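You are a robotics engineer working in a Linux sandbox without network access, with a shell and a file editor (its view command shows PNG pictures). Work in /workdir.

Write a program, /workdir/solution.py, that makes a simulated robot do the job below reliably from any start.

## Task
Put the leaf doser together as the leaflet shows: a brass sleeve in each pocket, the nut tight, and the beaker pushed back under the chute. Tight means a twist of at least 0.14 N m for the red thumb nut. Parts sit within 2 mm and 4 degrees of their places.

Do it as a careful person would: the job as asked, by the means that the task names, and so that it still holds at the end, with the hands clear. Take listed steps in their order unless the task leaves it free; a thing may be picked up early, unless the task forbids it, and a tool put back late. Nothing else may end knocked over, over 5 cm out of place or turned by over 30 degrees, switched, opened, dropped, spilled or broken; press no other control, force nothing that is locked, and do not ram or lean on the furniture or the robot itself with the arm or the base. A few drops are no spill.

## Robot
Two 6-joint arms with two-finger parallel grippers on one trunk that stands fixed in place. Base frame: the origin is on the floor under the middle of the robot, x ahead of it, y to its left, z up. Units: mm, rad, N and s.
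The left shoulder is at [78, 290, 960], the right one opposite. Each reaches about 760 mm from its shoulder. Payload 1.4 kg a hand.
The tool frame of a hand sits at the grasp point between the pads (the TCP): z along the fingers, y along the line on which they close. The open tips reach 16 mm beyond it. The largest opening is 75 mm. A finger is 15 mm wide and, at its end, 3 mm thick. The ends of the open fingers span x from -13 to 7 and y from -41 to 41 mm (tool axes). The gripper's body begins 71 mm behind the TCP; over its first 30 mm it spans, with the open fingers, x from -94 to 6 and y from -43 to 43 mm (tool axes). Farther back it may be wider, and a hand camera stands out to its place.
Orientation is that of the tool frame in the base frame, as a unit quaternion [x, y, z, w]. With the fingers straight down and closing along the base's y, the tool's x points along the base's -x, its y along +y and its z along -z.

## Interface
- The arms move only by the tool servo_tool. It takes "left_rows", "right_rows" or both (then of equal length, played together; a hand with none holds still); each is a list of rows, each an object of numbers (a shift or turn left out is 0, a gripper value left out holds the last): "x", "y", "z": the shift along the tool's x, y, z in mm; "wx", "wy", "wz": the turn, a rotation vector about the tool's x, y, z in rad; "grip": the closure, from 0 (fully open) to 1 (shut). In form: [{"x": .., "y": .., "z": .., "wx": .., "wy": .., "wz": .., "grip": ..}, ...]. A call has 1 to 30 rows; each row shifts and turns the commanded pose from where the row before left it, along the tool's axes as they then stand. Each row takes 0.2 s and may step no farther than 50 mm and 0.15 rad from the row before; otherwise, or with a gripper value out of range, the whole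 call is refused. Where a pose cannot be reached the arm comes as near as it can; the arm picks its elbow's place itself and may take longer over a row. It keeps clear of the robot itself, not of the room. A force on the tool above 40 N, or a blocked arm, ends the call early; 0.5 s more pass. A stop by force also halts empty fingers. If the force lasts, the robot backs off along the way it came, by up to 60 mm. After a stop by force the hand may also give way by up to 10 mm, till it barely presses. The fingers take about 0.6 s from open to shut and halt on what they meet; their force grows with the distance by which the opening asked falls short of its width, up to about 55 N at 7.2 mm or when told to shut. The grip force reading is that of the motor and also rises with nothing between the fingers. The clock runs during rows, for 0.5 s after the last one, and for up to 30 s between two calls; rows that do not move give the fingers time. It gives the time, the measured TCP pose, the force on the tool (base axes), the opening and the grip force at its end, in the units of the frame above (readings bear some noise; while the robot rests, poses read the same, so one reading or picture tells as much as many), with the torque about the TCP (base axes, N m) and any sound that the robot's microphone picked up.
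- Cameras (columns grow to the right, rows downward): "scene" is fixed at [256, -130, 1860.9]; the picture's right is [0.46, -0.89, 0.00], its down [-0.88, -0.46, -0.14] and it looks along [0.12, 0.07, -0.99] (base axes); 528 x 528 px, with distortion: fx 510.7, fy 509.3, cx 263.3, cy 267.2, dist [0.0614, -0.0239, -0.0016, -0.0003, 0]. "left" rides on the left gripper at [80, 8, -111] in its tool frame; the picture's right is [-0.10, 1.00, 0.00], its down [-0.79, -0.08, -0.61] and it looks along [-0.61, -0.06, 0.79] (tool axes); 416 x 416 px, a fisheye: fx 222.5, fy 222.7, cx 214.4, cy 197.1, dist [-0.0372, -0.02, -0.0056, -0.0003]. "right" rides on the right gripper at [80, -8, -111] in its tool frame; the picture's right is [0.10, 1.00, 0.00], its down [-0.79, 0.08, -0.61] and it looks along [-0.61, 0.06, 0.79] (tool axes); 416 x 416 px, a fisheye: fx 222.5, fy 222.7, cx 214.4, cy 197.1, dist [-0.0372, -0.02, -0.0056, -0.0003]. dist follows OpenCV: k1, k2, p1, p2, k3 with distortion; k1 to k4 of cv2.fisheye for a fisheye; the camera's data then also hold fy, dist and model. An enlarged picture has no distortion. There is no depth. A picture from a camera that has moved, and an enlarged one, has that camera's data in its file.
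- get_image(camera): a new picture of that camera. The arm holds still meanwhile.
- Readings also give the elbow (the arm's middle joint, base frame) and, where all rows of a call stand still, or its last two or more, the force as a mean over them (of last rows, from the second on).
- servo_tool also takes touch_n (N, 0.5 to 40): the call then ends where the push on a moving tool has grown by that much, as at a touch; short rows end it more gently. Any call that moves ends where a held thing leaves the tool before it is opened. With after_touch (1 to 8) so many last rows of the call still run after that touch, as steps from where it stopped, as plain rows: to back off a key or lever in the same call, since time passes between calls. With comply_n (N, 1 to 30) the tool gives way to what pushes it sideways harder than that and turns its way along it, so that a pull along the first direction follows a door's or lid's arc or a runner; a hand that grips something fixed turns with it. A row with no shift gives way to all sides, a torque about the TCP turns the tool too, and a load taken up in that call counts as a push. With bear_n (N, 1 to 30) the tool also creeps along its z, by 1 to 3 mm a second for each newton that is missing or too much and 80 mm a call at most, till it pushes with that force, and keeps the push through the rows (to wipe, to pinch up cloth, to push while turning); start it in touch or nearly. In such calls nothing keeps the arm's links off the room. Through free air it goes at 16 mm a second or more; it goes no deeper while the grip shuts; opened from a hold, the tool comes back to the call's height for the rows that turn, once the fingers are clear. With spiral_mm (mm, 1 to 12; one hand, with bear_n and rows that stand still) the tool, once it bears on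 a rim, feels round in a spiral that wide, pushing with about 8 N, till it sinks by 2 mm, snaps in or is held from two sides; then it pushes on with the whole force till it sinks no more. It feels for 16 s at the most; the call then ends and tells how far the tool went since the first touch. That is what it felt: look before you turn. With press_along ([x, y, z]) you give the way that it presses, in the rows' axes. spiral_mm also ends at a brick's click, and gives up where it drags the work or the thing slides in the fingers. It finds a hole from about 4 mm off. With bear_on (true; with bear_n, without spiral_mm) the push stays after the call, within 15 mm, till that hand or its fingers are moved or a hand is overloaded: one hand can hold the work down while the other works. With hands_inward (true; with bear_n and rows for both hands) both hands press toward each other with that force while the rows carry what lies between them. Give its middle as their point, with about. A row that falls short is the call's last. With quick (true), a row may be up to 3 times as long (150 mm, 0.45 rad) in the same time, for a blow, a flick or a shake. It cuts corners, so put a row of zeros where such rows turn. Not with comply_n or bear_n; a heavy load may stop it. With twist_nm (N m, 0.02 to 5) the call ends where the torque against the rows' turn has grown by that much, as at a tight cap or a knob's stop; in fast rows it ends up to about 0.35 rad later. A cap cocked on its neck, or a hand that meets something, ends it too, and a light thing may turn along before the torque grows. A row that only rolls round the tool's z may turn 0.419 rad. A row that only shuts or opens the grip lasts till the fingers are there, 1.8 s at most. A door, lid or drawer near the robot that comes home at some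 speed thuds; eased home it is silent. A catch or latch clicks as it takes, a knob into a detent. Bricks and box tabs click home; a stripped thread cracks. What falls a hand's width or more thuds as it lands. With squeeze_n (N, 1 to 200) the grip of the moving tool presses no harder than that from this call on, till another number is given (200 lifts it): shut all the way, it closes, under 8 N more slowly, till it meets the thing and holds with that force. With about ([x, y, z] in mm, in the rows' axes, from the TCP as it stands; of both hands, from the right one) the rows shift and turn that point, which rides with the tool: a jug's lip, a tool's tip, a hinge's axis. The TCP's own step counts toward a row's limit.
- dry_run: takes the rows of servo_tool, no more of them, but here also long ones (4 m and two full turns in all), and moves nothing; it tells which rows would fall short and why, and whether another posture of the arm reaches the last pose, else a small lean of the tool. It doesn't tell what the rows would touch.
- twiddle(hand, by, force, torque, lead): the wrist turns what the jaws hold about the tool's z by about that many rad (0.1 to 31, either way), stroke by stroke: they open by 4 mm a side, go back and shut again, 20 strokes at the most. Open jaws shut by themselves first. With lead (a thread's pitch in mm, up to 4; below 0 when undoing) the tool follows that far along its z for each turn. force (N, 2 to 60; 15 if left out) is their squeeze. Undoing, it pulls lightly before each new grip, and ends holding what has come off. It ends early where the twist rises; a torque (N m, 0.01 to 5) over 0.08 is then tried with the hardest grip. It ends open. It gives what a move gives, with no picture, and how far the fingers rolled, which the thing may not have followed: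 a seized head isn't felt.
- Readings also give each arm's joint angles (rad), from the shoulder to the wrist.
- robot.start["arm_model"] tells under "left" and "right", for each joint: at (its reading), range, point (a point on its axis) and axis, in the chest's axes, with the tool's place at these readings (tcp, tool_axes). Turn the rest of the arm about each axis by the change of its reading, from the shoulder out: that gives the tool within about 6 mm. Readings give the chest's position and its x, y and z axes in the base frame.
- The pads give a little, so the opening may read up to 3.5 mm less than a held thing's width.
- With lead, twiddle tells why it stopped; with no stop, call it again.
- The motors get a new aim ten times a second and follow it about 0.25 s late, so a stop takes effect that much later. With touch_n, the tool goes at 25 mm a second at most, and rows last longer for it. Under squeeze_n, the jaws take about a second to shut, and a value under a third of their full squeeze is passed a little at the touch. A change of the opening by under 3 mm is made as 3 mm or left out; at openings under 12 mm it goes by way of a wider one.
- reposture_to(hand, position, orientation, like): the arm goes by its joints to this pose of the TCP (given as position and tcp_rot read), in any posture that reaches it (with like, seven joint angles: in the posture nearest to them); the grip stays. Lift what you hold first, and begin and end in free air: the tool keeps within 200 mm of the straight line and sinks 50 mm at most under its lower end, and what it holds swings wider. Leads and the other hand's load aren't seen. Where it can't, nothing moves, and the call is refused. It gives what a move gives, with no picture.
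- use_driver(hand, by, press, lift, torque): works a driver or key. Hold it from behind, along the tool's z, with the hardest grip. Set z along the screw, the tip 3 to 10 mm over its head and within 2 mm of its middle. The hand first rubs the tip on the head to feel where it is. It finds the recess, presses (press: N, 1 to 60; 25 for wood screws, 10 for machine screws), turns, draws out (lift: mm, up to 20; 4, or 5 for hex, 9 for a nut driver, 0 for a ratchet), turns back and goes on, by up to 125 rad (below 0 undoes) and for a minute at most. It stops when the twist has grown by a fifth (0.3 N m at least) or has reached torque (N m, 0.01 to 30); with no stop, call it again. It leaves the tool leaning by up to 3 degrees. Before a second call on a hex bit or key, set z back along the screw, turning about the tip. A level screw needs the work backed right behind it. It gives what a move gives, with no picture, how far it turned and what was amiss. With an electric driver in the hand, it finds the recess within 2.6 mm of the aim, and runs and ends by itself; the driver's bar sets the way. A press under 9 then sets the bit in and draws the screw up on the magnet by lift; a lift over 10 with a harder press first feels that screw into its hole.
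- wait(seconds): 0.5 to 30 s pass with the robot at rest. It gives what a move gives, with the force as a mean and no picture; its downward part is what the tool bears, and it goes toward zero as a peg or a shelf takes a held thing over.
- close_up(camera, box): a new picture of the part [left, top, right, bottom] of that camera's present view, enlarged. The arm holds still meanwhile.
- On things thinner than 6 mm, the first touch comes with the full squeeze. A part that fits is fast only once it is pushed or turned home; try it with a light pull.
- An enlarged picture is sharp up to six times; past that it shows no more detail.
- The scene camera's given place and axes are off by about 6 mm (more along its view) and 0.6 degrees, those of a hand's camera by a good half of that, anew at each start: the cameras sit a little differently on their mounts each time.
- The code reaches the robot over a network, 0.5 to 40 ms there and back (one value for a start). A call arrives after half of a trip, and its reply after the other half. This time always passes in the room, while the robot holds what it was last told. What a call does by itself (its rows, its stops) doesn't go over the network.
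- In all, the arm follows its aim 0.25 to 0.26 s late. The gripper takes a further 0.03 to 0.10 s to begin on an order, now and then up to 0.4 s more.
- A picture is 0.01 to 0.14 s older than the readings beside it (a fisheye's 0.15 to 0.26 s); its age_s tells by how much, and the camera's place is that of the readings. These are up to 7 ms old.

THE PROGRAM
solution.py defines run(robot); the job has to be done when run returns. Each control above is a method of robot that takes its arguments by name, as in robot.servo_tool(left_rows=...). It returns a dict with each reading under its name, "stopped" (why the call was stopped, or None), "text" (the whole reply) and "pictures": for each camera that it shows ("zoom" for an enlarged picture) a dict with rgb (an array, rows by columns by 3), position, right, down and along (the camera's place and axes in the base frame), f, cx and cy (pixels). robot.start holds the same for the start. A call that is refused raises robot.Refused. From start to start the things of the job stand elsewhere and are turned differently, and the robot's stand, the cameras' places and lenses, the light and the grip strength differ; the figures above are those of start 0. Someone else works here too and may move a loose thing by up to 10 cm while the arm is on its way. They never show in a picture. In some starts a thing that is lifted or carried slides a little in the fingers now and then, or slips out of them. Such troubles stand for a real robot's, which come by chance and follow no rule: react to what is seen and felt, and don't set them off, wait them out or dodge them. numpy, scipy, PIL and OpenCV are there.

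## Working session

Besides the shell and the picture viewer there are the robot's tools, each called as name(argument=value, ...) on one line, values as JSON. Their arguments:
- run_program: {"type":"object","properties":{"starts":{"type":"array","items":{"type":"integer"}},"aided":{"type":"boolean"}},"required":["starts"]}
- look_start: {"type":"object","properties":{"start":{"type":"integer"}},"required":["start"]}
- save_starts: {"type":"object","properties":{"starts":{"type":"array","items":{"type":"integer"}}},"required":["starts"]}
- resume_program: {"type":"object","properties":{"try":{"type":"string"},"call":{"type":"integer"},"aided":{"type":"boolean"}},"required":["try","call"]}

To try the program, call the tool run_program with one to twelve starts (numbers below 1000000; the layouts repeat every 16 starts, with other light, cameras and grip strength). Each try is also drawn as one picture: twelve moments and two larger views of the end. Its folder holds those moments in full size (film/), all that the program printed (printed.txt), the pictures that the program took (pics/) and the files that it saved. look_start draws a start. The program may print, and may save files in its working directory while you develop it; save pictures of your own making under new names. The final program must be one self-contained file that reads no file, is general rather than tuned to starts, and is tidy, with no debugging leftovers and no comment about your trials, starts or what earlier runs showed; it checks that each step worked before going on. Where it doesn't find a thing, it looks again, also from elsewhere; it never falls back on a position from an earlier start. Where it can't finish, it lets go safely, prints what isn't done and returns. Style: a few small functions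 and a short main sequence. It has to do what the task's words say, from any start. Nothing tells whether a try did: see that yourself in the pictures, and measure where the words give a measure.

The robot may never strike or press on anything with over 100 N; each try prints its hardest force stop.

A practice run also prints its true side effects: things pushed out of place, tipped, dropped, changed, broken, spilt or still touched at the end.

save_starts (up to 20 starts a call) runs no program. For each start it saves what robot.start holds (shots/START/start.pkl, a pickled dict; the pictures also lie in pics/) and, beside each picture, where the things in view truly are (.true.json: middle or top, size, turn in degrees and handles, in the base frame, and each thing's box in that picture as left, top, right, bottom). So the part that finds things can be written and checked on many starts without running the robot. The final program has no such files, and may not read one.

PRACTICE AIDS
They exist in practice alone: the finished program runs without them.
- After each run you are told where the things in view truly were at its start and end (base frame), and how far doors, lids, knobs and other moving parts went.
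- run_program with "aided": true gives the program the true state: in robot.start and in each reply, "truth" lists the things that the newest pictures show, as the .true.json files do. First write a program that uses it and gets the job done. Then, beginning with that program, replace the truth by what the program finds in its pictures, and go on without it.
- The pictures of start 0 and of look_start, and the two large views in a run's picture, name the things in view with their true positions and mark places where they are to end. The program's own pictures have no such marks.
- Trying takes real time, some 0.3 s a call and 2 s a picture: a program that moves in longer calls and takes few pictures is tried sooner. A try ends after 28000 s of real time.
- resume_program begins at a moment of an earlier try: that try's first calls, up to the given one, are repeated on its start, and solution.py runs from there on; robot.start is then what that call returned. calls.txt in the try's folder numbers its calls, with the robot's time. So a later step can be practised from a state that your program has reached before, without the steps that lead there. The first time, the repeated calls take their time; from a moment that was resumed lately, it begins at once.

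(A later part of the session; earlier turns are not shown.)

```bash
cd /workdir; cat src/c_*.py src/d_*.py
```

```text
# ------------------------------------------------------------------ vision

RANDOM = np.random.default_rng(0)
TONES = np.sqrt(np.arange(256, dtype=np.float32) / 255 + 0.02)
GREY_AND_HUES = np.array([(1 / 3, 1 / 3, 1 / 3), (1.5, -1.5, 0), (0.6, 0.6, -1.2)])


def camera_pose(picture):
    T = shift(*picture['position'])
    T[:3, :3] = Rotation.from_matrix(np.c_[picture['right'], picture['down'], picture['along']]).as_matrix()
    return T


def raw_pixels(lens, points):
    """Where points in a camera's frame lie in its plain, distorted picture."""
    K = np.array([[lens['f'], 0, lens['cx']], [0, lens['fy'], lens['cy']], [0, 0, 1.]])
    model = cv2.fisheye if lens['model'] == 'fisheye' else cv2
    points = np.c_[points[:, :2], points[:, Z].clip(1)]
    return model.projectPoints(points[None], np.zeros(3), np.zeros(3), K, np.array(lens['dist'], float))[0].reshape(-1, 2)


class View:
    """An enlarged picture and its gradients."""

    def __init__(self, picture):
        self.rgb, self.f = np.asarray(picture['rgb'], np.uint8), picture['f']
        self.centre, self.size = np.array([picture['cx'], picture['cy']]), np.array(self.rgb.shape[1::-1])
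        channels = cv2.transform(cv2.GaussianBlur(cv2.LUT(self.rgb, TONES), (0, 0), 1), GREY_AND_HUES)
        self.gx, self.gy = (cv2.Sobel(channels, cv2.CV_32F, dx, 1 - dx, scale=1 / 8) for dx in (1, 0))
        self.maps = {}

    def pixels(self, points):
        return self.f * points[:, :2] / points[:, 2:].clip(1) + self.centre

    def shows(self, points):
        u = self.pixels(points)
        return (points[:, Z] > 15) & (u > 3).all(1) & (u < self.size - 4).all(1)

    def edge_maps(self, cell):
        """Coarse maps of edge strength, one for each of twelve directions."""
        if cell not in self.maps:
            xx, xy, yy = (np.einsum('ijk,ijk->ij', a, b) for a, b in ((self.gx,) * 2, (self.gx, self.gy), (self.gy,) * 2))
            maps = []
            for c, s in zip(np.cos(angles(24)[:12]).tolist(), np.sin(angles(24)[:12]).tolist()):
                across = abs(c * c * xx + 2 * c * s * xy + s * s * yy)
                strength = (np.sqrt(across) - 2 * np.sqrt(abs(xx + yy - across)) - 0.002).clip(0)
                strength = cv2.dilate(strength / (strength + 0.008), np.ones((cell | 1, cell | 1), np.uint8))
                maps.append(cv2.GaussianBlur(strength, (0, 0), 0.6 * cell)[::cell, ::cell].copy())
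            self.maps[cell] = np.array(maps) - 0.7 * cv2.GaussianBlur(np.mean(maps, 0), (0, 0), 3)
        return self.maps[cell]

    def peaks(self, u, normals, span):
        """Offsets and strengths of the four best edges along each normal."""
        offsets = np.arange(-span, span + .1, 0.5)
        at = (u[:, None] + normals[:, None] * offsets[:, None]).astype(np.float32)
        gx, gy = (cv2.remap(g, at, None, cv2.INTER_LINEAR) for g in (self.gx, self.gy))
        nx, ny = normals.T[..., None, None]
        across, along = norm(gx * nx + gy * ny, axis=2), norm(gx * ny - gy * nx, axis=2)
        a, b, c = across[:, :-2], across[:, 1:-1], across[:, 2:]
        strength = (b - 1.5 * along[:, 1:-1] - 0.002).clip(0) * ((b > a) & (b >= c))
        exact = offsets[1:-1] + np.clip(0.25 * (a - c) / np.minimum(a - 2 * b + c, -1e-9), -1, 1)
        best = np.argsort(-strength, 1)[:, :4]
        exact, strength = np.take_along_axis(exact, best, 1), np.take_along_axis(strength, best, 1)
        return exact, strength / (strength + 0.01)


def mosaic(whole, tiles):
    """One picture, as sharp as the tiles, of the part of the whole picture that they cover."""
    f = np.median([tile['f'] for tile in tiles])
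    boxes = np.array([(np.array([(0, 0), tile['rgb'].shape[1::-1]]) - (tile['cx'], tile['cy'])) * f / tile['f']
                      for tile in tiles])
    centre, size = -boxes.min((0, 1)), tuple(np.ptp(boxes, axis=(0, 1)).astype(int))

    def warp(picture, image):
        k = f / picture['f']
        corner = centre - k * np.array([picture['cx'], picture['cy']])
        return cv2.warpAffine(np.asarray(image, np.uint8), np.c_[k * np.eye(2), corner], size)
    rgb = warp(whole, whole['rgb'])
    for tile in tiles:
        covered = warp(tile, np.full(tile['rgb'].shape[:2], 255)) == 255
        part = warp(tile, tile['rgb'])[covered]
        rgb[covered] = (part * np.median((rgb[covered][::9] + 1.) / (part[::9] + 1.)) + 0.5).clip(0, 255)
    return dict(rgb=rgb, f=f, cx=centre[X], cy=centre[Y])


def outline(view, shape, C, covers=(), most=400):
    """The edge samples that show of a shape at pose C in the camera: points, pixels, normals."""
    points, tangents = shape.edges(inv(C)[:3, 3])
    k = np.flatnonzero(view.shows(carry(C, points)))
    k = k[::len(k) // (2 * most) + 1]
    for other, T in [(shape, C), *covers]:
        k = k[~other.hides(carry(inv(T) @ C, points[k]), inv(T)[:3, 3])]
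    u = view.pixels(carry(C, points[k]))
    along = view.pixels(carry(C, points[k] + 0.1 * tangents[k])) - u
    length = norm(along, axis=1) + 1e-9
    even = np.flatnonzero(np.diff(np.floor(np.cumsum(np.minimum(1, length * 12 * C[Z, 3] / view.f))), prepend=0))
    even = even[np.unique(u[even] // 2.5 @ (1, 4096), return_index=True)[1]]
    return points[k][even], u[even], (along[:, ::-1] * (-1, 1) / length[:, None])[even]


def agreement(view, shape, C, covers):
    """The share of the outline that the picture bears out, with weight on its weakest direction."""
    _, u, normals = outline(view, shape, C, covers)
    if len(u) < 10:
        return 0
    offsets, strengths = view.peaks(u, normals, 3)
    support = (strengths * np.exp(-0.5 * (offsets / 1.2) ** 2)).max(1)
    ways = (normals @ [np.cos(angles(16)[:8]), np.sin(angles(16)[:8])]) ** 4
    return (support.sum() / (len(u) + 10) + (support @ ways / (ways.sum(0) + 4)).min()) / 2


def skin_pixels(view, shape, C, covers=(), most=60):
    points = carry(C, shape.skin[::len(shape.skin) // (2 * most) + 1])
    points = points[view.shows(points)]
    for other, T in [(shape, C), *covers]:
        points = points[~other.hides(carry(inv(T), points), inv(T)[:3, 3])]
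    return view.pixels(points)


def gather(maps, u, cell, half):
    """The sum of each map at its pixel, for all shifts of up to half cells."""
    total = np.zeros((2 * half + 1, 2 * half + 1), np.float32)
    for grid, (x, y) in zip(maps, (np.round(u / cell).astype(int) - half).tolist()):
        window = grid[max(y, 0):y + 2 * half + 1, max(x, 0):x + 2 * half + 1]
        total[max(-y, 0):, max(-x, 0):][:len(window), :window.shape[1]] += window
    return total


def slide(view, shape, C, reach, cell, covers=(), colour=None):
    """Shifts the outline by up to reach pixels: the best score, and the ray to the shape's middle there."""
    _, u, normals = outline(view, shape, C, covers, 160)
    half, maps = int(reach / cell) + 1, view.edge_maps(cell)
    ways = np.round(np.arctan2(normals[:, Y], normals[:, X]) / np.pi * 12).astype(int) % 12
    scores = gather([maps[way] for way in ways], u, cell, half) / (len(u) + 10)
    if colour is not None:
        u = skin_pixels(view, shape, C, covers, 30)
        scores *= np.minimum(1, 2 * gather([colour[::cell, ::cell]] * len(u), u, cell, half) / (len(u) + 1))
    ray = carry(C, shape.middle)[0]
    offset = np.array(np.unravel_index(scores.argmax(), scores.shape)[::-1]) - half
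    return scores.max(), ray + np.r_[offset * cell * ray[Z] / view.f, 0]


def refine(views, shape, C, prior, info, covers, stages=((12, 30), (6, 12), (4, 1))):
    """Draws a pose onto the edges near it: the pose, what the pictures tell of it, and its score."""
    for span, starts in stages:
        rows = []
        for view in views:
            points, u, normals = outline(view, shape, C, covers)
            if len(u) > 5:
                depth = carry(C, points)[:, 2:]
                pull = np.c_[normals * view.f, ((view.centre - u) * normals).sum(1)] / depth @ C[:3, :3]
                rows.append((np.c_[pull, np.cross(points, pull)], *view.peaks(u, normals, span)))
        if not rows:
            return C, 0 * info, 0
        J, offsets, strengths = (np.vstack(column) for column in zip(*rows))
        error, squares = between(prior, C), (J[:, :, None] * J[:, None]).reshape(-1, 36)
        x = RANDOM.normal(size=(starts, 6)) @ np.linalg.cholesky(inv(J.T @ J / len(J) * (7 / span) ** 2 + info)).T
        x[0] = 0
        for sigma in np.r_[np.geomspace(span / 4, 0.9, 7), [0.9] * 3]:
            support = strengths * np.exp(-0.5 * ((offsets - (x @ J.T)[..., None]) / sigma) ** 2)
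            weights = 1 / (support.sum(2) + 0.3) / (8 * sigma ** 2)
            H = (weights * support.sum(2) @ squares).reshape(-1, 6, 6)
            x = np.linalg.solve(H + info, (weights * (support * offsets).sum(2) @ J - info @ error)[..., None])[..., 0]
        scores = support.max(2).sum(1) / (len(J) + 10)
        best = np.argmax(scores - 0.004 * ((x + error) @ info * (x + error)).sum(1))
        C = C @ step(x[best])
    return C, H[best], scores[best]


def fit(views, shape, prior, doubt, covers=()):
    """The pose in the camera that suits the pictures and a prior with the covariance doubt."""
    info, root = inv(doubt), np.linalg.cholesky(doubt)
    guesses = [prior @ step(root @ x) for x in RANDOM.normal(size=(14, 6))]
    reach = 4 * np.std([views[0].pixels(carry(C, shape.middle))[0] for C in guesses], axis=0).max()
    starts = [prior]
    if reach > 12:
        slid = [(*slide(views[0], shape, C, min(reach, 200), 3 if reach < 70 else 5, covers), C)
                for C in [prior] + guesses]
        starts += [swing(carry(C, shape.middle)[0], ray) @ C for _, ray, C in sorted(slid, key=lambda s: -s[0])[:3]]
    fits = [refine(views, shape, C, prior, info, covers) for C in starts]
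    return max(fits, key=lambda one: one[2] - 0.004 * between(prior, one[0]) @ info @ between(prior, one[0]))
# ------------------------------------------------------------- the bench

# Hue (degrees), saturation and value of each part, once the board is balanced to BOARD_COLOUR.
BOARD_COLOUR = np.array([130, 96, 74])
COLOURS = {
    'lid': ((200, 245), (.25, 1), (.1, 9)), 'wheel': ((-60, 300), (0, .36), (.6, 9)),
    'cover': ((-60, 300), (0, .2), (.25, 1.5)), 'nut': ((-15, 11), (.45, 1), (.1, 9)),
    'beaker': ((33, 55), (.52, 1), (.2, 9)), 'hopper': ((-60, 300), (0, .42), (0, 9)),
    'chute': ((9, 26), (.55, 1), (.08, 9)), 'sleeve': ((23, 42), (.56, 1), (.08, 9)),
}
TOPS, GREY = ('table', 'board'), ('wheel', 'cover', 'hopper')
ROOFS = {'wheel': 142, 'cover': 154.4}
FAIR = 0.36
COUNTS = dict.fromkeys(COLOURS, 1) | {'sleeve': len(POCKETS)}
# The two (r, z) corners on which a part lies when it has fallen over.
FLANKS = {'sleeve': ((14.9, 0), (14.9, 30)), 'chute': ((14.2, 8), (16, 34)), 'nut': ((15, 0), (15.2, 31)),
          'hopper': ((15, 3), (40, 75)), 'beaker': ((21.5, 0), (21.5, 42))}


def lying(kind):
    (r0, z0), (r1, z1) = FLANKS[kind]
    T = spin(Y, np.arctan2(z1 - z0, r1 - r0)) @ shift(-r0, 0, -z0)
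    return shift(-carry(T, SHAPES[kind].middle)[0, X]) @ T


def end_for_end(kind):
    return shift(z=2 * SHAPES[kind].middle[Z]) @ spin(X, np.pi)


def rests(kind):
    """The ways in which a part may rest on a level top."""
    yaws = {'wheel': angles(30)[:6], 'cover': angles(36)}.get(kind, [0])
    found = list(spin(Z, yaws) @ shift(-SHAPES[kind].middle[X]))
    if kind in FLANKS:
        found += list(spin(Z, angles(24)[:12 if kind == 'sleeve' else 24]) @ lying(kind))
        found += [end_for_end(kind)] * (kind != 'sleeve')
    return found


class Thing:
    def __init__(self, kind, pose):
        self.kind, self.shape, self.pose = kind, SHAPES[kind], pose
        self.seat, self.mounted, self.seen = None, False, True

    @property
    def middle(self):
        return carry(self.pose, self.shape.middle)[0]

    def doubt(self, across, up, lean, yaw):
        """A covariance in the thing's own axes, from sigmas in the room's axes about its middle."""
        R = self.pose[:3, :3].T
        A = np.block([[R, np.cross(np.eye(3), self.shape.middle) @ R], [0 * R, R]])
        return A @ spread(across, across, up, lean, lean, yaw) @ A.T

    @property
    def points(self):
        return carry(self.pose, self.shape.points)

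    def distance(self, points):
        return self.shape.distance(carry(inv(self.pose), points))


class Sight:
    """An enlarged picture, where it was taken from, and what stands in front of the bench in it."""

    def __init__(self, view, camera, covers=(), slop=0):
        self.view, self.camera, self.covers = view, camera, list(covers)
        self.doubt = spread(*[slop] * 3, *[slop / 300] * 3)

    def covered_by(self, things, target):
        """The shapes, with their poses in the camera, that may hide some of the target."""
        def in_front(thing):
            a, b = thing.middle - self.camera[:3, 3], target.middle - self.camera[:3, 3]
            aside = norm(a - b * np.clip(a @ b / (b @ b), 0, 1))
            return thing.kind not in (*TOPS, 'rings', 'wall') and aside < thing.shape.radius + target.shape.radius
        return self.covers + [(thing.shape, inv(self.camera) @ thing.pose) for thing in things
                              if thing is not target and thing.kind not in target.kind and in_front(thing)]

    def colours(self, board):
        points = carry(inv(self.camera) @ board.pose, [
            (x, y, 0) for x in range(-110, 110, 15) for y in range(-350, 350, 15) if abs(y) > 90])
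        x, y = self.view.pixels(points[self.view.shows(points)]).astype(int).T
        gain = BOARD_COLOUR / np.median(self.view.rgb[y, x] + 1., 0) if len(x) > 20 else 1.2
        hsv = cv2.cvtColor(cv2.GaussianBlur(self.view.rgb * np.float32(gain / 255), (0, 0), 1), cv2.COLOR_RGB2HSV)
        hsv[..., 0] = (hsv[..., 0] + 60) % 360 - 60
        return hsv


class Bench:
    """The table with all that is known to be on it."""

    def __init__(self, pose):
        self.pose = pose
        self.stand, self.board, self.table = (Thing(kind, pose) for kind in ('stand', 'board', 'table'))
        self.fixtures = [self.stand, self.board, self.table, Thing('rings', pose), Thing('wall', pose)]
        self.parts = []

    def things(self, but=None):
        return [thing for thing in self.fixtures + self.parts if thing is not but]

    def all(self, kind):
        return [part for part in self.parts if part.kind == kind]

    def loose(self, kind):
        return [part for part in self.all(kind) if not part.mounted]

    def missing(self):
        return [kind for kind in COUNTS if len(self.all(kind)) < COUNTS[kind]]

    def level(self, points):
        """The height of the top below each point."""
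        x, y, z = carry(inv(self.pose), points).T
        roof = max([DECK_TOP] + [ROOFS.get(part.kind, 0) for part in self.parts if part.mounted])

        def over(xs, ys):
            return (x > xs[0]) & (x < xs[1]) & (y > ys[0]) & (y < ys[1])
        return BOARD_TOP + np.select([(np.hypot(x, y) < 62) & (z > roof - 12), over(BASE_X, BASE_Y), over(BOARD_X, BOARD_Y),
                                      over(TABLE_X, TABLE_Y)], [roof, BASE_TOP, 0, -BOARD], -BOARD - 0.5)

    def footing(self, part):
        """The heights of the tops on which a part may bear."""
        points = part.points
        feet = points[points[:, Z] < points[:, Z].min() + (10 if tilt(part.pose) < 1 else 3)][::4]
        return np.unique([self.level(feet + (x, y, 0)) for x in (-2, 2) for y in (-2, 2)])

    def doubt(self, part, across):
        flat = len(self.footing(part)) == 1 and not 0.04 < tilt(part.pose) < 1
        return part.doubt(across, *((0.7, 0.005 if tilt(part.pose) < 1 else 0.05) if flat else (5, 0.15)), 0.12)

    def spots(self, spacing, on_doser=False):
        points = [(x, y, 0) for x in np.arange(TABLE_X[0] + 20, 330, spacing)
                  for y in np.arange(TABLE_Y[0] + 60, TABLE_Y[1] - 30, spacing)]
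        points = carry(self.pose, points + on_doser * list(product((-25, 25), (-25, 25), [200])))
        return np.c_[points[:, :2], self.level(points)]

    def candidates(self, sight, kind, mask, spots):
        """Rough poses at which edges and colour speak for the part, the best first."""
        view, camera, shape, found = sight.view, sight.camera, SHAPES[kind], []
        for spot in spots:
            ray = carry(inv(camera), spot + (0, 0, shape.middle[Z]))
            scale, (x, y) = view.f / ray[0, Z], view.pixels(ray)[0].astype(int)
            wide = int(scale * (50 + shape.radius / 2))
            if not view.shows(ray)[0] or mask[max(y - wide, 0):y + wide, max(x - wide, 0):x + wide].sum() < 0.3 * (
                    scale * shape.radius) ** 2:
                continue
            for T in shift(*spot) @ rests(kind):
                score, ray = slide(view, shape, inv(camera) @ T, 45 * scale, 3, (), mask)
                ray, middle = camera[:3, :3] @ ray, carry(T, shape.middle)[0]
                lift = self.level(camera[:3, 3] + ray * (middle[Z] - camera[Z, 3]) / ray[Z])[0] - spot[Z]
                found.append((score, shift(*(camera[:3, 3] + ray * (middle[Z] + lift - camera[Z, 3]) / ray[Z]
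                                             - middle)) @ T))
        return sorted(found, key=lambda pair: -pair[0])

    def fits_in(self, part):
        """Whether the part is on the table and clear of all else that is known."""
        points = carry(part.pose, part.shape.skin[::5])
        return self.table.distance(np.r_[part.middle[:2], BOARD_TOP - 25])[0] < 8 and all(
            np.mean(other.distance(points) < 1) < 0.25 and norm(other.middle - part.middle) > 20
            for other in self.things(part) if other.kind not in TOPS)

    def settle(self, part, eye):
        """Moves a part along the line of sight until it bears on the top."""
        ray, points = (part.middle - eye) / norm(part.middle - eye), part.points[::3]

        def misfit(t):
            return abs((points[:, Z] + t * ray[Z] - self.level(points + t * ray)).min()) + 0.05 * abs(t)
        part.pose = shift(*ray * min(np.arange(-25, 25), key=misfit)) @ part.pose

    def judge(self, sight, part, mask):
        """Fits a rough pose to the picture and scores it; a fallen part needs the better evidence."""
        covers = sight.covered_by(self.things(), part)
        for _ in range(2):
            C = fit([sight.view], part.shape, inv(sight.camera) @ part.pose, self.doubt(part, 2) + sight.doubt, covers)[0]
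            part.pose = sight.camera @ C
            tops = self.footing(part)
            if len(tops) == 1:
                part.pose = shift(z=tops[0] - part.points[:, Z].min()) @ part.pose
                break
            self.settle(part, sight.camera[:3, 3])
        x, y = skin_pixels(sight.view, part.shape, C, covers).astype(int).T
        colour = min(1, (3 if part.kind == 'hopper' else 2) * mask[y, x].sum() / (len(x) + 3))
        return agreement(sight.view, part.shape, C, covers) * colour * (0.75 if tilt(part.pose) > 2.2 else 1)

    def in_plain_view(self, sight, part):
        C, covers = inv(sight.camera) @ part.pose, sight.covered_by(self.things(), part)
        return sight.view.shows(carry(C, part.shape.points)).all() and (
            len(skin_pixels(sight.view, part.shape, C, covers)) > 0.7 * len(skin_pixels(sight.view, part.shape, C)))

    def search(self, sight, kind, mask, hints):
        """The parts of a kind that the picture shows and that are not known yet, the surest first."""
        for thing in self.parts + self.fixtures[5:]:
            corners = carry(inv(sight.camera) @ thing.pose, thing.shape.points)
            corners = corners[corners[:, Z] > 15]
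            if len(corners) and (kind in GREY or not thing.mounted or thing.kind in (kind, 'chute')):
                cv2.fillConvexPoly(mask, cv2.convexHull(sight.view.pixels(corners).astype(np.int32)), 0)
        judged = [(self.judge(sight, part, mask), part) for part in hints]
        most = len(hints) + 4 + 5 * (COUNTS[kind] - len(self.all(kind)))
        spots = self.spots(70 if sight.camera[Z, 3] > 1300 else 45, kind not in GREY)
        for rough, T in self.candidates(sight, kind, mask, spots):
            part = Thing(kind, T)
            near = [other for _, other in judged[len(hints):] if norm(other.middle - part.middle) < 15]
            if rough > 0.1 and len(judged) < most and len(near) < 4 and self.fits_in(part):
                if all(norm(other.pose[:3, Z] - T[:3, Z]) > 0.3 or kind in ('wheel', 'cover') for other in near):
                    judged.append((self.judge(sight, part, mask), part))
        return [part for score, part in sorted(judged, key=lambda pair: -pair[0]) if score > FAIR]

    def update(self, sight, target=None):
        """Checks the loose parts against a picture and adds the missing ones that it shows; the target is sought anew."""
        hsv, added = sight.colours(self.board), []
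        for kind in COUNTS:
            mask = cv2.inRange(hsv, *np.array(COLOURS[kind], np.float32).T.copy()) / np.float32(255)
            doubted = [part for part in self.loose(kind) if part is target or (
                self.in_plain_view(sight, part) and self.judge(sight, Thing(kind, part.pose), mask) < FAIR)]
            self.parts = [part for part in self.parts if part not in doubted]
            if len(self.all(kind)) < COUNTS[kind]:
                found = self.search(sight, kind, mask, [Thing(kind, part.pose) for part in doubted])
                for part in found + [part for part in doubted if part is not target]:
                    if len(self.all(kind)) < COUNTS[kind] and self.fits_in(part):
                        self.parts.append(part)
                        added += [part] * (part in found)
        return added


def locate(sight, shape, poses):
    """Of these poses, each shifted level by up to 150 mm, the one that the picture shows best."""
    scale = sight.view.f / norm(poses[:, :3, 3].mean(0) - sight.camera[:3, 3])

    def tried(T):
        C = inv(sight.camera) @ T
        score, ray = slide(sight.view, shape, C, 150 * scale, max(2, round(4.5 * scale)))
        ray, middle = sight.camera[:3, :3] @ ray, carry(T, shape.middle)[0]
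        return score, shift(*(sight.camera[:3, 3] + ray * (middle[Z] - sight.camera[Z, 3]) / ray[Z] - middle)) @ T
    return max(map(tried, poses), key=lambda pair: pair[0])[1]
```

```bash
cd /workdir; cat src/e_*.py src/f_*.py
```

```text
# ---------------------------------------------------------------- the arms

READY, PARKED, DUCKED = np.array([(0.2, -0.3, 1.7, 1.2, 0, 0), (1.8, -0.5, 2, 1.4, 0, 0), (2.4, 1, 0.9, 0.1, 0, 0)])
LEAST_GAP, FULL_GAP, BACK_OFF, UP = 40, 75, 42, np.array([0, 0, 1.])
FOREARM, BODY = [(x, 0, CRANK) for x in (120, 180, FORE)], make_body()
# How far the joints trail their aims when they turn down and up, and how much more for each N m of weight.
LAGS, LAG_GROWTH = np.array([[-4, -4, -11, -14, -9, -7], [4, 2, 8, 11, 7, 8]]) / 1000, np.array([0, .0018, 0, 0, 0, 0])
# The readings' errors: offset, give under weight and scale of each joint, then the shifts of shoulder and tool.
ERROR_DOUBT = spread(.015, .035, .05, .035, .03, .03, 0, .002, .005, .01, .01, .006, *[.01] * 6, 12, 12, 3, 2, 2, 3)
ERROR_DRIFT = np.array([.002, .003, .004, .005, .005, .005])
AIM_RESET = 'the commanded pose is now the measured one'
GRASP_DOUBT, SLIDE_DOUBT = spread(2.5, .7, 2.5, .03, .08, .03), spread(6, .7, 6, .03, .12, .03)


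class Arm:
    """One arm: its moves, and what it has learned of its own errors."""

    def __init__(self, robot, name, both):
        self.robot, self.name, self.side, self.both = robot, name, SIDES[name], both
        self.lens, self.hand = robot.start['pictures'][name], make_hand(SIDES[name])
        self.radii = np.r_[self.hand[:, 3], [48] * len(FOREARM)]
        self.note(robot.start)
        self.aim = links(self.side, self.q)[-1]
        self.mount = inv(self.aim) @ camera_pose(self.lens)
        self.errors, self.doubt, self.sag = np.zeros(len(ERROR_DOUBT)), ERROR_DOUBT.copy(), np.zeros(6)
        self.held, self.grasp = None, None

    def mirrored(self, posture):
        return posture * (self.side, 1, 1, 1, 1, 1)

    def note(self, reply):
        """Takes in the readings; a stop by force sets the aims of both arms to where they are."""
        q = np.array(reply[self.name + '_joint angles'])[[0, 1, 3, 4, 5, 6]] - (0, 0, 0, 0, TURN / 4, 0)
        self.q, self.gap = q * (-self.side, 1, 1, 1, self.side, -self.side), reply[self.name + '_finger_gap']
        self.stopped, self.reply = reply.get('stopped'), reply
        if AIM_RESET in (self.stopped or ''):
            self.aim = links(self.side, self.q)[-1]

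    def aim_at(self, T):
        """Gives the arm a known aim close by, if it will take it."""
        with suppress(self.robot.Refused):
            self.note(self.robot.reposture_to(
                hand=self.name, position=T[:3, 3].tolist(), like=self.reply[self.name + '_joint angles'],
                orientation=Rotation.from_matrix(T[:3, :3]).as_quat().tolist()))
            if not self.stopped:
                self.aim = T
                self.note(self.robot.wait(seconds=1))
            return True

    def misreading(self, q, errors):
        return errors[..., :6] + errors[..., 6:12] * weight_torques(self.side, q) + errors[..., 12:18] * (
            q - (0, 0.5, 1.5, 0.6, 0, 0))

    def tool_at(self, q, errors=None):
        """Where the tool truly is at these joint readings."""
        e = self.errors if errors is None else errors
        return shift(*e.T[18:21]) @ links(self.side, q + self.misreading(q, e))[-1] @ shift(*e.T[21:])

    def joints_for(self, T):
        """The joint readings at which the tool is truly at T."""
        q = solve(self.side, shift(*-self.errors[18:21]) @ T @ shift(*-self.errors[21:]))
        return q - self.misreading(q - self.errors[:6], self.errors)

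    @property
    def tool(self):
        return self.tool_at(self.q)

    @property
    def camera(self):
        return self.tool @ self.mount

    @property
    def parked(self):
        return self.q[0] * self.side > PARKED[0] - 0.1

    def clearances(self, q, gap, things, load=np.zeros((0, 3))):
        """For each posture, how far each sphere of hand, forearm and load is from the things and the robot's body."""
        frames = links(self.side, q)
        hand = self.hand[:, :3] + np.multiply.outer(gap, np.outer(self.hand[:, 4], (0, 1, 0)))
        as_read, points = (np.concatenate([carry(tool, hand), carry(frames[2], FOREARM), carry(tool, load)], 1)
                           for tool in (frames[-1], self.tool_at(q)))
        nearest = BODY.distance(as_read)
        for thing in things:
            near = ((points - thing.middle) ** 2).sum(2) < (thing.shape.radius + 90) ** 2
            nearest[near] = np.minimum(nearest[near], thing.distance(points[near]))
        nearest[:, :len(self.radii)] -= self.radii
        return nearest

    def drive(self, aims, gap=None, **options):
        """Plays one row for each set of joint aims; the rows are rounded as the robot rounds them, to keep track of its aim."""
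        rows = []
        for T in links(self.side, aims)[-1]:
            six = between(self.aim, T)
            six = np.r_[six[:3].round(1), np.radians(np.degrees(six[3:]).round(2))]
            self.aim = self.aim @ step(six)
            rows.append(dict(zip(('x', 'y', 'z', 'wx', 'wy', 'wz'), six.tolist())))
        if gap is not None:
            rows[0]['grip'] = round(1 - min(gap / FULL_GAP, 1), 3)
        before, reply = self.q, self.robot.servo_tool(**{self.name + '_rows': rows}, **options)
        for arm in self.both:
            arm.note(reply)
        self.doubt[:6, :6] += np.diag(ERROR_DRIFT ** 2 * (abs(self.q - before) + 0.1))
        if self.stopped or 'out of reach' in reply['text'] and not self.aim_at(self.aim):
            if AIM_RESET not in (self.stopped or ''):
                any(self.aim_at(shift(x, 0, z) @ links(self.side, self.q)[-1]) for x, z in product((0, 12, -12), (8, 25)))
            raise Trouble(reply['stopped'] or 'the arm fell short')

    def follow(self, aims, gap=None, **options):
        """Drives through the aims in steps that a row allows, and comes to rest."""
        aims = np.vstack([solve(self.side, self.aim), aims])
        if not np.isfinite(aims).all():
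            raise Trouble('out of reach')
        rows = []
        for a, b in zip(aims, aims[1:]):
            moves = 8 * np.diff(links(self.side, np.linspace(a, b, 9))[-1], axis=0)
            count = max(norm(moves[:, :3, 3], axis=1).max() / 36, norm(moves[:, :3, :3], axis=(1, 2)).max() / 0.18)
            rows += list(np.linspace(a, b, 2 + int(count))[1:])
        rows = np.array(rows + rows[-1:] * 2)
        for first in range(0, len(rows), 30):
            self.drive(rows[first:first + 30], gap, **options)

    def set_gap(self, gap, **options):
        self.follow([solve(self.side, self.aim)], gap, **options)

    def glide(self, path, **options):
        """Leads the joints along a path, each aim as far ahead as its joint trails; gives what is left to go."""
        lead, aims = solve(self.side, self.aim) - self.q, []
        for last, q, more in zip([self.q, *path], path, LAG_GROWTH * abs(weight_torques(self.side, path))):
            lead = np.clip(lead + 8 * (q - last), self.sag + LAGS[0] - more, self.sag + LAGS[1] + more)
            aims.append(q + lead)
        self.follow(aims, **options)
        return path[-1] - self.q

    def line(self, start, offset):
        """Postures along a straight line, as far as the arm reaches."""
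        q = self.joints_for(shift(*np.outer(offset, np.linspace(0, 1, 5 + int(norm(offset) / 12)))) @ start)
        if slack(q[0]) < -0.02:
            raise Trouble('out of reach')
        return q[np.logical_and.accumulate(slack(q) > min(0, slack(q[0]) - 1e-6))]

    def shift_by(self, offset, **options):
        return self.glide(self.line(self.tool, offset), **options)

    def approach(self, goal, back, free=True):
        """Comes to a tool pose from goal + back after a run-up for every joint, so that their lag is known."""
        q = self.line(goal, back)[::-1]
        if len(q) < 4:
            raise Trouble('out of reach')
        ways = np.where(q[-1] - q[3] > -0.006, 1, -1)
        q[:3] -= np.outer((1, 2 / 3, 1 / 3), ways * (0.016 - (q[3] - q[0]) * ways).clip(0))
        left = self.glide(np.vstack([self.line(self.tool, (goal[:3, 3] + back - self.tool[:3, 3]) * 0.7), q[0], q]))
        if free and norm((self.tool - goal)[:3, 3]) > 10 and norm(self.reply[self.name + '_contact_force']) > 15:
            raise Trouble('something is in the way of the hand')
        self.sag = np.clip(self.sag + free * 0.55 * left.clip(-0.03, 0.03), -0.06, 0.06)

    def grip(self, part, grasp, **options):
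        self.set_gap(0, **options)
        self.held, self.grasp, self.sag = part, grasp, np.zeros(6)

    def lift(self):
        """Raises what has been gripped, and learns how far its weight bends the arm."""
        self.sag[1:4] = 0.7 * self.shift_by(BACK_OFF * UP)[1:4]

    def let_go(self):
        self.held, self.sag = None, np.zeros(6)
        self.set_gap(max(self.gap + 16, LEAST_GAP))

    def travel(self, end, things, gap=None):
        """Goes to a posture by the shortest of several arcs that keeps clear of the things."""
        if not np.isfinite(end).all():
            raise Trouble('out of reach')
        for other in self.both:
            if other is not self and end[0] * self.side < PARKED[0] - 0.1:
                other.park(things)
        load = np.zeros((0, 3)) if self.held is None else carry(self.grasp, self.held.shape.points[::15])
        things = [thing for thing in things if thing is not self.held]

        def cost(corners):
            q = np.vstack([np.linspace(a, b, 2 + int(abs(b - a).max() / 0.04)) for a, b in zip(corners, corners[1:])])
            room = self.clearances(q, max(self.gap, gap or 0), things, load).min(1)
            tight = min(8, room[0], room[-1]) - room.min()
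            if tight > 1 and room.min() < 0:
                return np.inf
            return abs(np.diff(q, axis=0)).max(1) @ (1 + ((40 - room[1:]).clip(0) / 12) ** 2) + 5 * tight
        shares = np.array(list(product((0, 0.12, 0.3, 0.55, 1), repeat=2)))[..., None]
        for scatter in (0, 0.1, 0.2, 0.2, 0.3, 0.3, 0.4, 0.4):
            arcs = np.tile([self.q, self.q, end, end], (len(shares), 1, 1))
            arcs[:, 1:3, 1:4] += shares * (READY[1:4] - arcs[:, 1:3, 1:4])
            arcs[:, 1:3] = np.clip(RANDOM.normal(arcs[:, 1:3], scatter), LIMITS[0] + 0.02, LIMITS[1] - 0.02)
            costs = [cost(arc) for arc in arcs]
            if min(costs) < np.inf:
                return self.follow(arcs[np.argmin(costs), 1:], gap)
        raise Trouble('no free way')

    def park(self, things):
        """Draws the hand in, out of the way of the other arm."""
        if not self.parked:
            self.travel(self.mirrored(PARKED), things)

    def look(self, points, margin=10):
        """An enlarged picture that holds the points, and a margin in mm round them."""
        points = carry(inv(self.camera), points)
        u, size = raw_pixels(self.lens, points), np.array(self.lens['rgb'].shape[1::-1])
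        side = np.clip(np.ptp(u, axis=0).max() + 2 * margin * self.lens['f'] / np.median(norm(points, axis=1)), 70, 300)
        corner = np.clip((u.min(0) + u.max(0) - side) / 2, 0, size - side)
        box = np.r_[corner, corner + side].astype(int).tolist()
        return View(self.robot.close_up(camera=self.name, box=box)['pictures']['zoom'])

    def sight(self, view, slop=3):
        return Sight(view, self.camera, [(make_fingers(self.gap), inv(self.mount))], slop)

    def find_fingers(self):
        """Learns from the open fingers where the camera sits on the hand."""
        fingers, doubt = make_fingers(self.gap), spread(2.5, 2.5, 2.5, .006, .006, .006)
        self.mount = inv(fit([self.look(self.tool[:3, 3], 48)], fingers, inv(self.mount), doubt)[0])

    def measure(self, views, thing, doubt, things, least=0.3):
        """Fits a thing to pictures just taken, and shares the surprise between the thing and the arm's errors."""
        prior, covers = inv(self.camera) @ thing.pose, self.sight(views[0]).covered_by(things, thing)
        nudged = self.tool_at(self.q, self.errors + 1e-4 * np.eye(len(self.errors))) @ self.mount
        A = np.array([between(prior, inv(T) @ thing.pose) for T in nudged]).T * 1e4
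        S = A @ self.doubt @ A.T + doubt
        C, H, _ = fit(views, thing.shape, prior, S, covers)
        if agreement(views[0], thing.shape, C, covers) < least:
            return False
        gain = self.doubt @ A.T @ inv(S)
        self.errors = self.errors + gain @ between(prior, C)
        self.doubt = self.doubt - gain @ (S - inv(inv(S) + H)) @ gain.T
        if thing.kind in COUNTS:
            thing.pose = self.camera @ C
        return True

    def measure_grasp(self, views, things):
        """Finds how the held part lies between the fingers."""
        part, pivot = self.held, self.grasp[:3, :3].T
        part.pose = self.tool @ self.grasp
        prior, covers = inv(self.mount) @ self.grasp, self.sight(views[0]).covered_by(things, part)
        A = np.block([[pivot, np.cross(np.eye(3), carry(inv(self.grasp), PAD)[0]) @ pivot], [0 * pivot, pivot]])
        shown, unhidden = (len(outline(views[0], part.shape, prior, some)[1]) for some in (covers, covers[:1]))
        if self.gap > 1.5 and shown < 0.5 * unhidden:
            return
        fits = []
        for turn, doubt in [(0, GRASP_DOUBT)] + [(turn, SLIDE_DOUBT) for turn in (0, .3, -.3, .6, -.6)]:
            prior = inv(self.mount) @ shift(*PAD) @ spin(Y, turn) @ shift(*-PAD) @ self.grasp
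            C = fit(views, part.shape, prior, A @ doubt @ A.T, covers)[0]
            fits.append((agreement(views[0], part.shape, C, covers) - 0.04 * bool(fits) - 0.04 * abs(turn), C))
            if fits[0][0] > 0.42:
                break
        score, C = max(fits, key=lambda pair: pair[0])
        if score < 0.25 or self.gap < 1.5:
            raise Trouble(f'the {part.kind} is not in the fingers')
        self.grasp, part.pose = self.mount @ C, self.camera @ C
# ---------------------------------------------------------------- planning

PAD = np.array([-1.5, 0, 8])
DOWN, HEADROOM, CRAMPED = spin(Y, np.pi), 24, 20
ANY_PITCH = [*range(-130, 131, 10), 35, 55, 125, 145]
# Where a part is held: x and y of the spot, the height of the fingers' lowest point, the width, the pitches (degrees).
HOLDS = {
    'sleeve': [(0, 0, 13, 29.8, ANY_PITCH)],
    'chute': [(0, 0, 27.5, 36, ANY_PITCH)],
    'wheel': [(0, 0, 32, 24, range(0, 61, 6))],
    'cover': [(PITCH_CIRCLE, 0, 15, 40, range(0, 61, 6))],
    'nut': [(0, 0, 19, 30.4, ANY_PITCH), (-6, 0, -9, 30, range(128, 145, 2))],
    'hopper': [(0, 0, 14, 30, [*range(-120, -59, 10), *range(80, 121, 10)])] + [
        (0, y, foot, 3, pitches) for y in (39.3, -39.3)
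        for foot, pitches in ((99, range(0, 43, 6)), (102, (-24, -12, 48, 54)), (105, (60, 66)))],
    'lid': [(0, 0, 14, 18, range(-30, 76, 5))],
    'beaker': [(0, 0, 24, 43, ANY_PITCH)],
}
# A fallen part may also be pinched by its two ends, this far from its axis.
END_HOLDS = {'sleeve': 8, 'chute': 7, 'nut': 7, 'beaker': 14}
# How far above its seat a part is clear of the doser, where the close fit begins, and where it is let go.
DEPTHS = {'chute': (39, 33, 13), 'wheel': (55, 43, 0), 'sleeve': (30, 30, 19), 'cover': (25, 12, 0), 'nut': (5, 5, 0.5),
          'hopper': (16, 16, 3), 'lid': (7, 7, 0), 'beaker': (8, 8, 0)}


def symmetries(kind):
    turns = spin(Z, angles({'cover': 1, 'wheel': 5}.get(kind, 36)))
    return np.concatenate([turns, turns @ end_for_end(kind)]) if kind == 'sleeve' else turns


def grasps(kind):
    """The tool's poses on a part, the gap at which to come, and how awkward each is at the seat."""
    found = []
    for x, y, foot, width, pitches in HOLDS[kind]:
        for pitch, yaw in product(np.radians(pitches), {'cover': angles(36), 'wheel': angles(35)[:7]}.get(kind, [0])):
            z = foot + 7.7 * abs(np.cos(pitch)) + 7.1 * abs(np.sin(pitch))
            T = shift(x, y, z) @ spin(Z, yaw) @ spin(Y, -pitch) @ DOWN @ shift(*-PAD)
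            awkward = 0.6 * (pitch - (1 if kind == 'beaker' else 0.3)) ** 2 + 3 * max(0, pitch - 1)
            found.append((T, max(width + 22, LEAST_GAP), awkward))
    for side, (up, back, roll) in product((1, -1), ((0, 0, 0), (7, 0, 0), (7, 4, TURN / 72))) if kind in END_HOLDS else ():
        half = SHAPES[kind].middle[Z]
        T = shift(z=half) @ spin(Z, roll) @ spin(X, side * TURN / 4) @ shift(-up, 0, -END_HOLDS[kind] - back) @ shift(*-PAD)
        found.append((T, 2 * half + 20, np.inf))
    return [np.array(column) for column in zip(*found)]


def way_back(kind, T):
    """The line along which the hand comes to a part and leaves it."""
    return -BACK_OFF * T[..., :3, Z] if kind == 'hopper' else np.zeros_like(T[..., :3, Z]) + (0, 0, BACK_OFF)


def effort(arm, tools, gaps, backs, things, leeway=0):
    """What it costs to work at each tool pose and to come there from tool + back; infinite where it can't be done."""
    costs, k = np.zeros(len(tools)), np.arange(len(tools))
    gaps, backs = gaps + costs, backs + costs[:, None]
    for share in (0, 1, 0.4):
        q = arm.joints_for(shift(*share * backs[k].T) @ tools[k])
        k, q = k[slack(q) > 0.03 - leeway / 100], q[slack(q) > 0.03 - leeway / 100]
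        room = arm.clearances(q, gaps[k], things)
        costs[k] += np.exp(-slack(q) / 0.12) + CRAMPED * (slack(q) < 0.07) + 0.05 * q[:, 0] ** 2 + 6 * (1 - q[:, 2]).clip(0)
        costs[k] += 0.01 * np.exp(-room.clip(0) / 6) @ (1 + arm.radii) + CRAMPED * (room.min(1) < 0)
        k = k[(room + 0.2 * arm.radii).min(1) > -leeway]
    return np.where(np.isin(np.arange(len(tools)), k), costs, np.inf)


def options(arms, kind, poses, things, leeway, lift=0):
    """For each arm and grasp, the least effort over poses that are alike, and which pose that is."""
    holds, gaps, _ = grasps(kind)
    tools = (poses[:, None] @ holds).reshape(-1, 4, 4)
    backs = way_back(kind, tools) if not lift else lift * UP
    costs = np.array([effort(arm, tools, np.tile(gaps, len(poses)), backs, things, leeway) for arm in arms])
    costs = costs.reshape(len(arms), len(poses), -1)
    return costs.min(1), costs.argmin(1)


def at_rest(arms, part, pose, things, leeway=0):
    return options(arms, part.kind, pose @ symmetries(part.kind), things + [Thing(part.kind, pose)], leeway)


def first_to_take(arms, bench, part, leeway):
    """The part itself if it can be gripped, or else the loose neighbour without which it could, if there is one."""
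    for other in sorted(bench.parts, key=lambda other: norm(other.middle - part.middle))[:5]:
        rest = [thing for thing in bench.things(part) if thing is not other]
        if not other.mounted and np.isfinite(at_rest(arms, part, part.pose, rest, leeway)[0].min()):
            return other


def stages(arms, bench, part):
    """Poses in which the part can be set down in between, on free and level places."""
    spots, radius = bench.spots(30), part.shape.radius
    level = [bench.level(spots + offset) == spots[:, Z] for offset in (spin(Z, angles(12)) @ shift(radius + 20))[:, :3, 3]]
    room = np.min([thing.distance(spots + 12 * UP) for thing in bench.things(part) if thing.kind not in TOPS], 0)
    faults = 1000 * ~np.all(level, 0) + 2 * (abs(spots[:, Y] - bench.pose[Y, 3]) - 460).clip(0) + 10 * (radius + 25 - room).clip(0) - room.clip(0, 120)
    best = {np.argmin(faults + abs(norm(spots[:, :2] - (60, 300 * arm.side), axis=1) - reach))
            for arm, reach in product(arms, (280, 400, 520))}
    return np.array([shift(*spots[k]) @ T for k in best for T in rests(part.kind) if tilt(T) < 2.2])


def pinch(arms, bench, part, leeway):
    """The plan for a small part that no proper grasp reaches: to grip it askew and set it down in a better place."""
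    up, yaw, pitch = np.array(list(product((0, 4, 8), angles(72), np.radians([0, 20, *range(40, 61)])))).T
    tools = shift(*part.middle) @ shift(z=up) @ spin(Z, yaw) @ spin(Y, -pitch) @ DOWN @ shift(*-PAD)
    gap = 2 * part.shape.radius + 14
    costs = np.array([effort(arm, tools, gap, BACK_OFF * UP, bench.things(), leeway) for arm in arms]) + up
    if part.kind not in END_HOLDS or not np.isfinite(costs.min()):
        raise Trouble(f'no way to grip the {part.kind}')
    a, k = np.unravel_index(costs.argmin(), costs.shape)
    return part, arms[a], inv(part.pose) @ tools[k], gap, [T for T in stages(arms, bench, part) if tilt(T) > 1]


def plan(arms, bench, wanted, seats, leeway):
    """The first leg of the easiest way to a seat: what to take, with which arm, tool pose and gap, and where to set it
    down if not there. The more leeway there is, the tighter the grasp may be and the more the choice varies."""
    part = first_to_take(arms, bench, wanted, leeway)
    if part is None:
        return pinch(arms, bench, wanted, leeway)
    free, kind, others, (clear, _, release) = part is wanted, part.kind, bench.things(part), DEPTHS[part.kind]
    holds, gaps, awkward = grasps(kind)
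    start, which = at_rest(arms, part, part.pose, others, leeway)
    start += RANDOM.uniform(0, leeway ** 2, start.shape)
    goal = options(arms, kind, shift(z=release) @ seats, others, 0, clear - release + HEADROOM)[0] if free else np.inf
    first, stops = start + goal + awkward, []
    if first.min() > 2 * CRAMPED:
        places = stages(arms, bench, part)
        middle = np.array([at_rest(arms, part, T, others)[0] for T in places])
        last = (middle + goal + awkward).min((1, 2)) if free else 1e5 / norm(places[:, :3, 3] - wanted.middle, axis=1) ** 2
        last = np.minimum(last, [2 + ((one + middle).min((1, 2)) + last).min() for one in middle])
        best = np.argmin((start + middle).min((1, 2)) + last)
        if (start + middle[best]).min() + last[best] + CRAMPED / 2 < first.min():
            first, stops = start + middle[best], [places[best]]
    if not np.isfinite(first.min()):
        raise Trouble(f'no way to take the {kind}')
    a, g = np.unravel_index(first.argmin(), first.shape)
    part.pose = part.pose @ symmetries(kind)[which[a, g]]
    return part, arms[a], holds[g], gaps[g], stops
```

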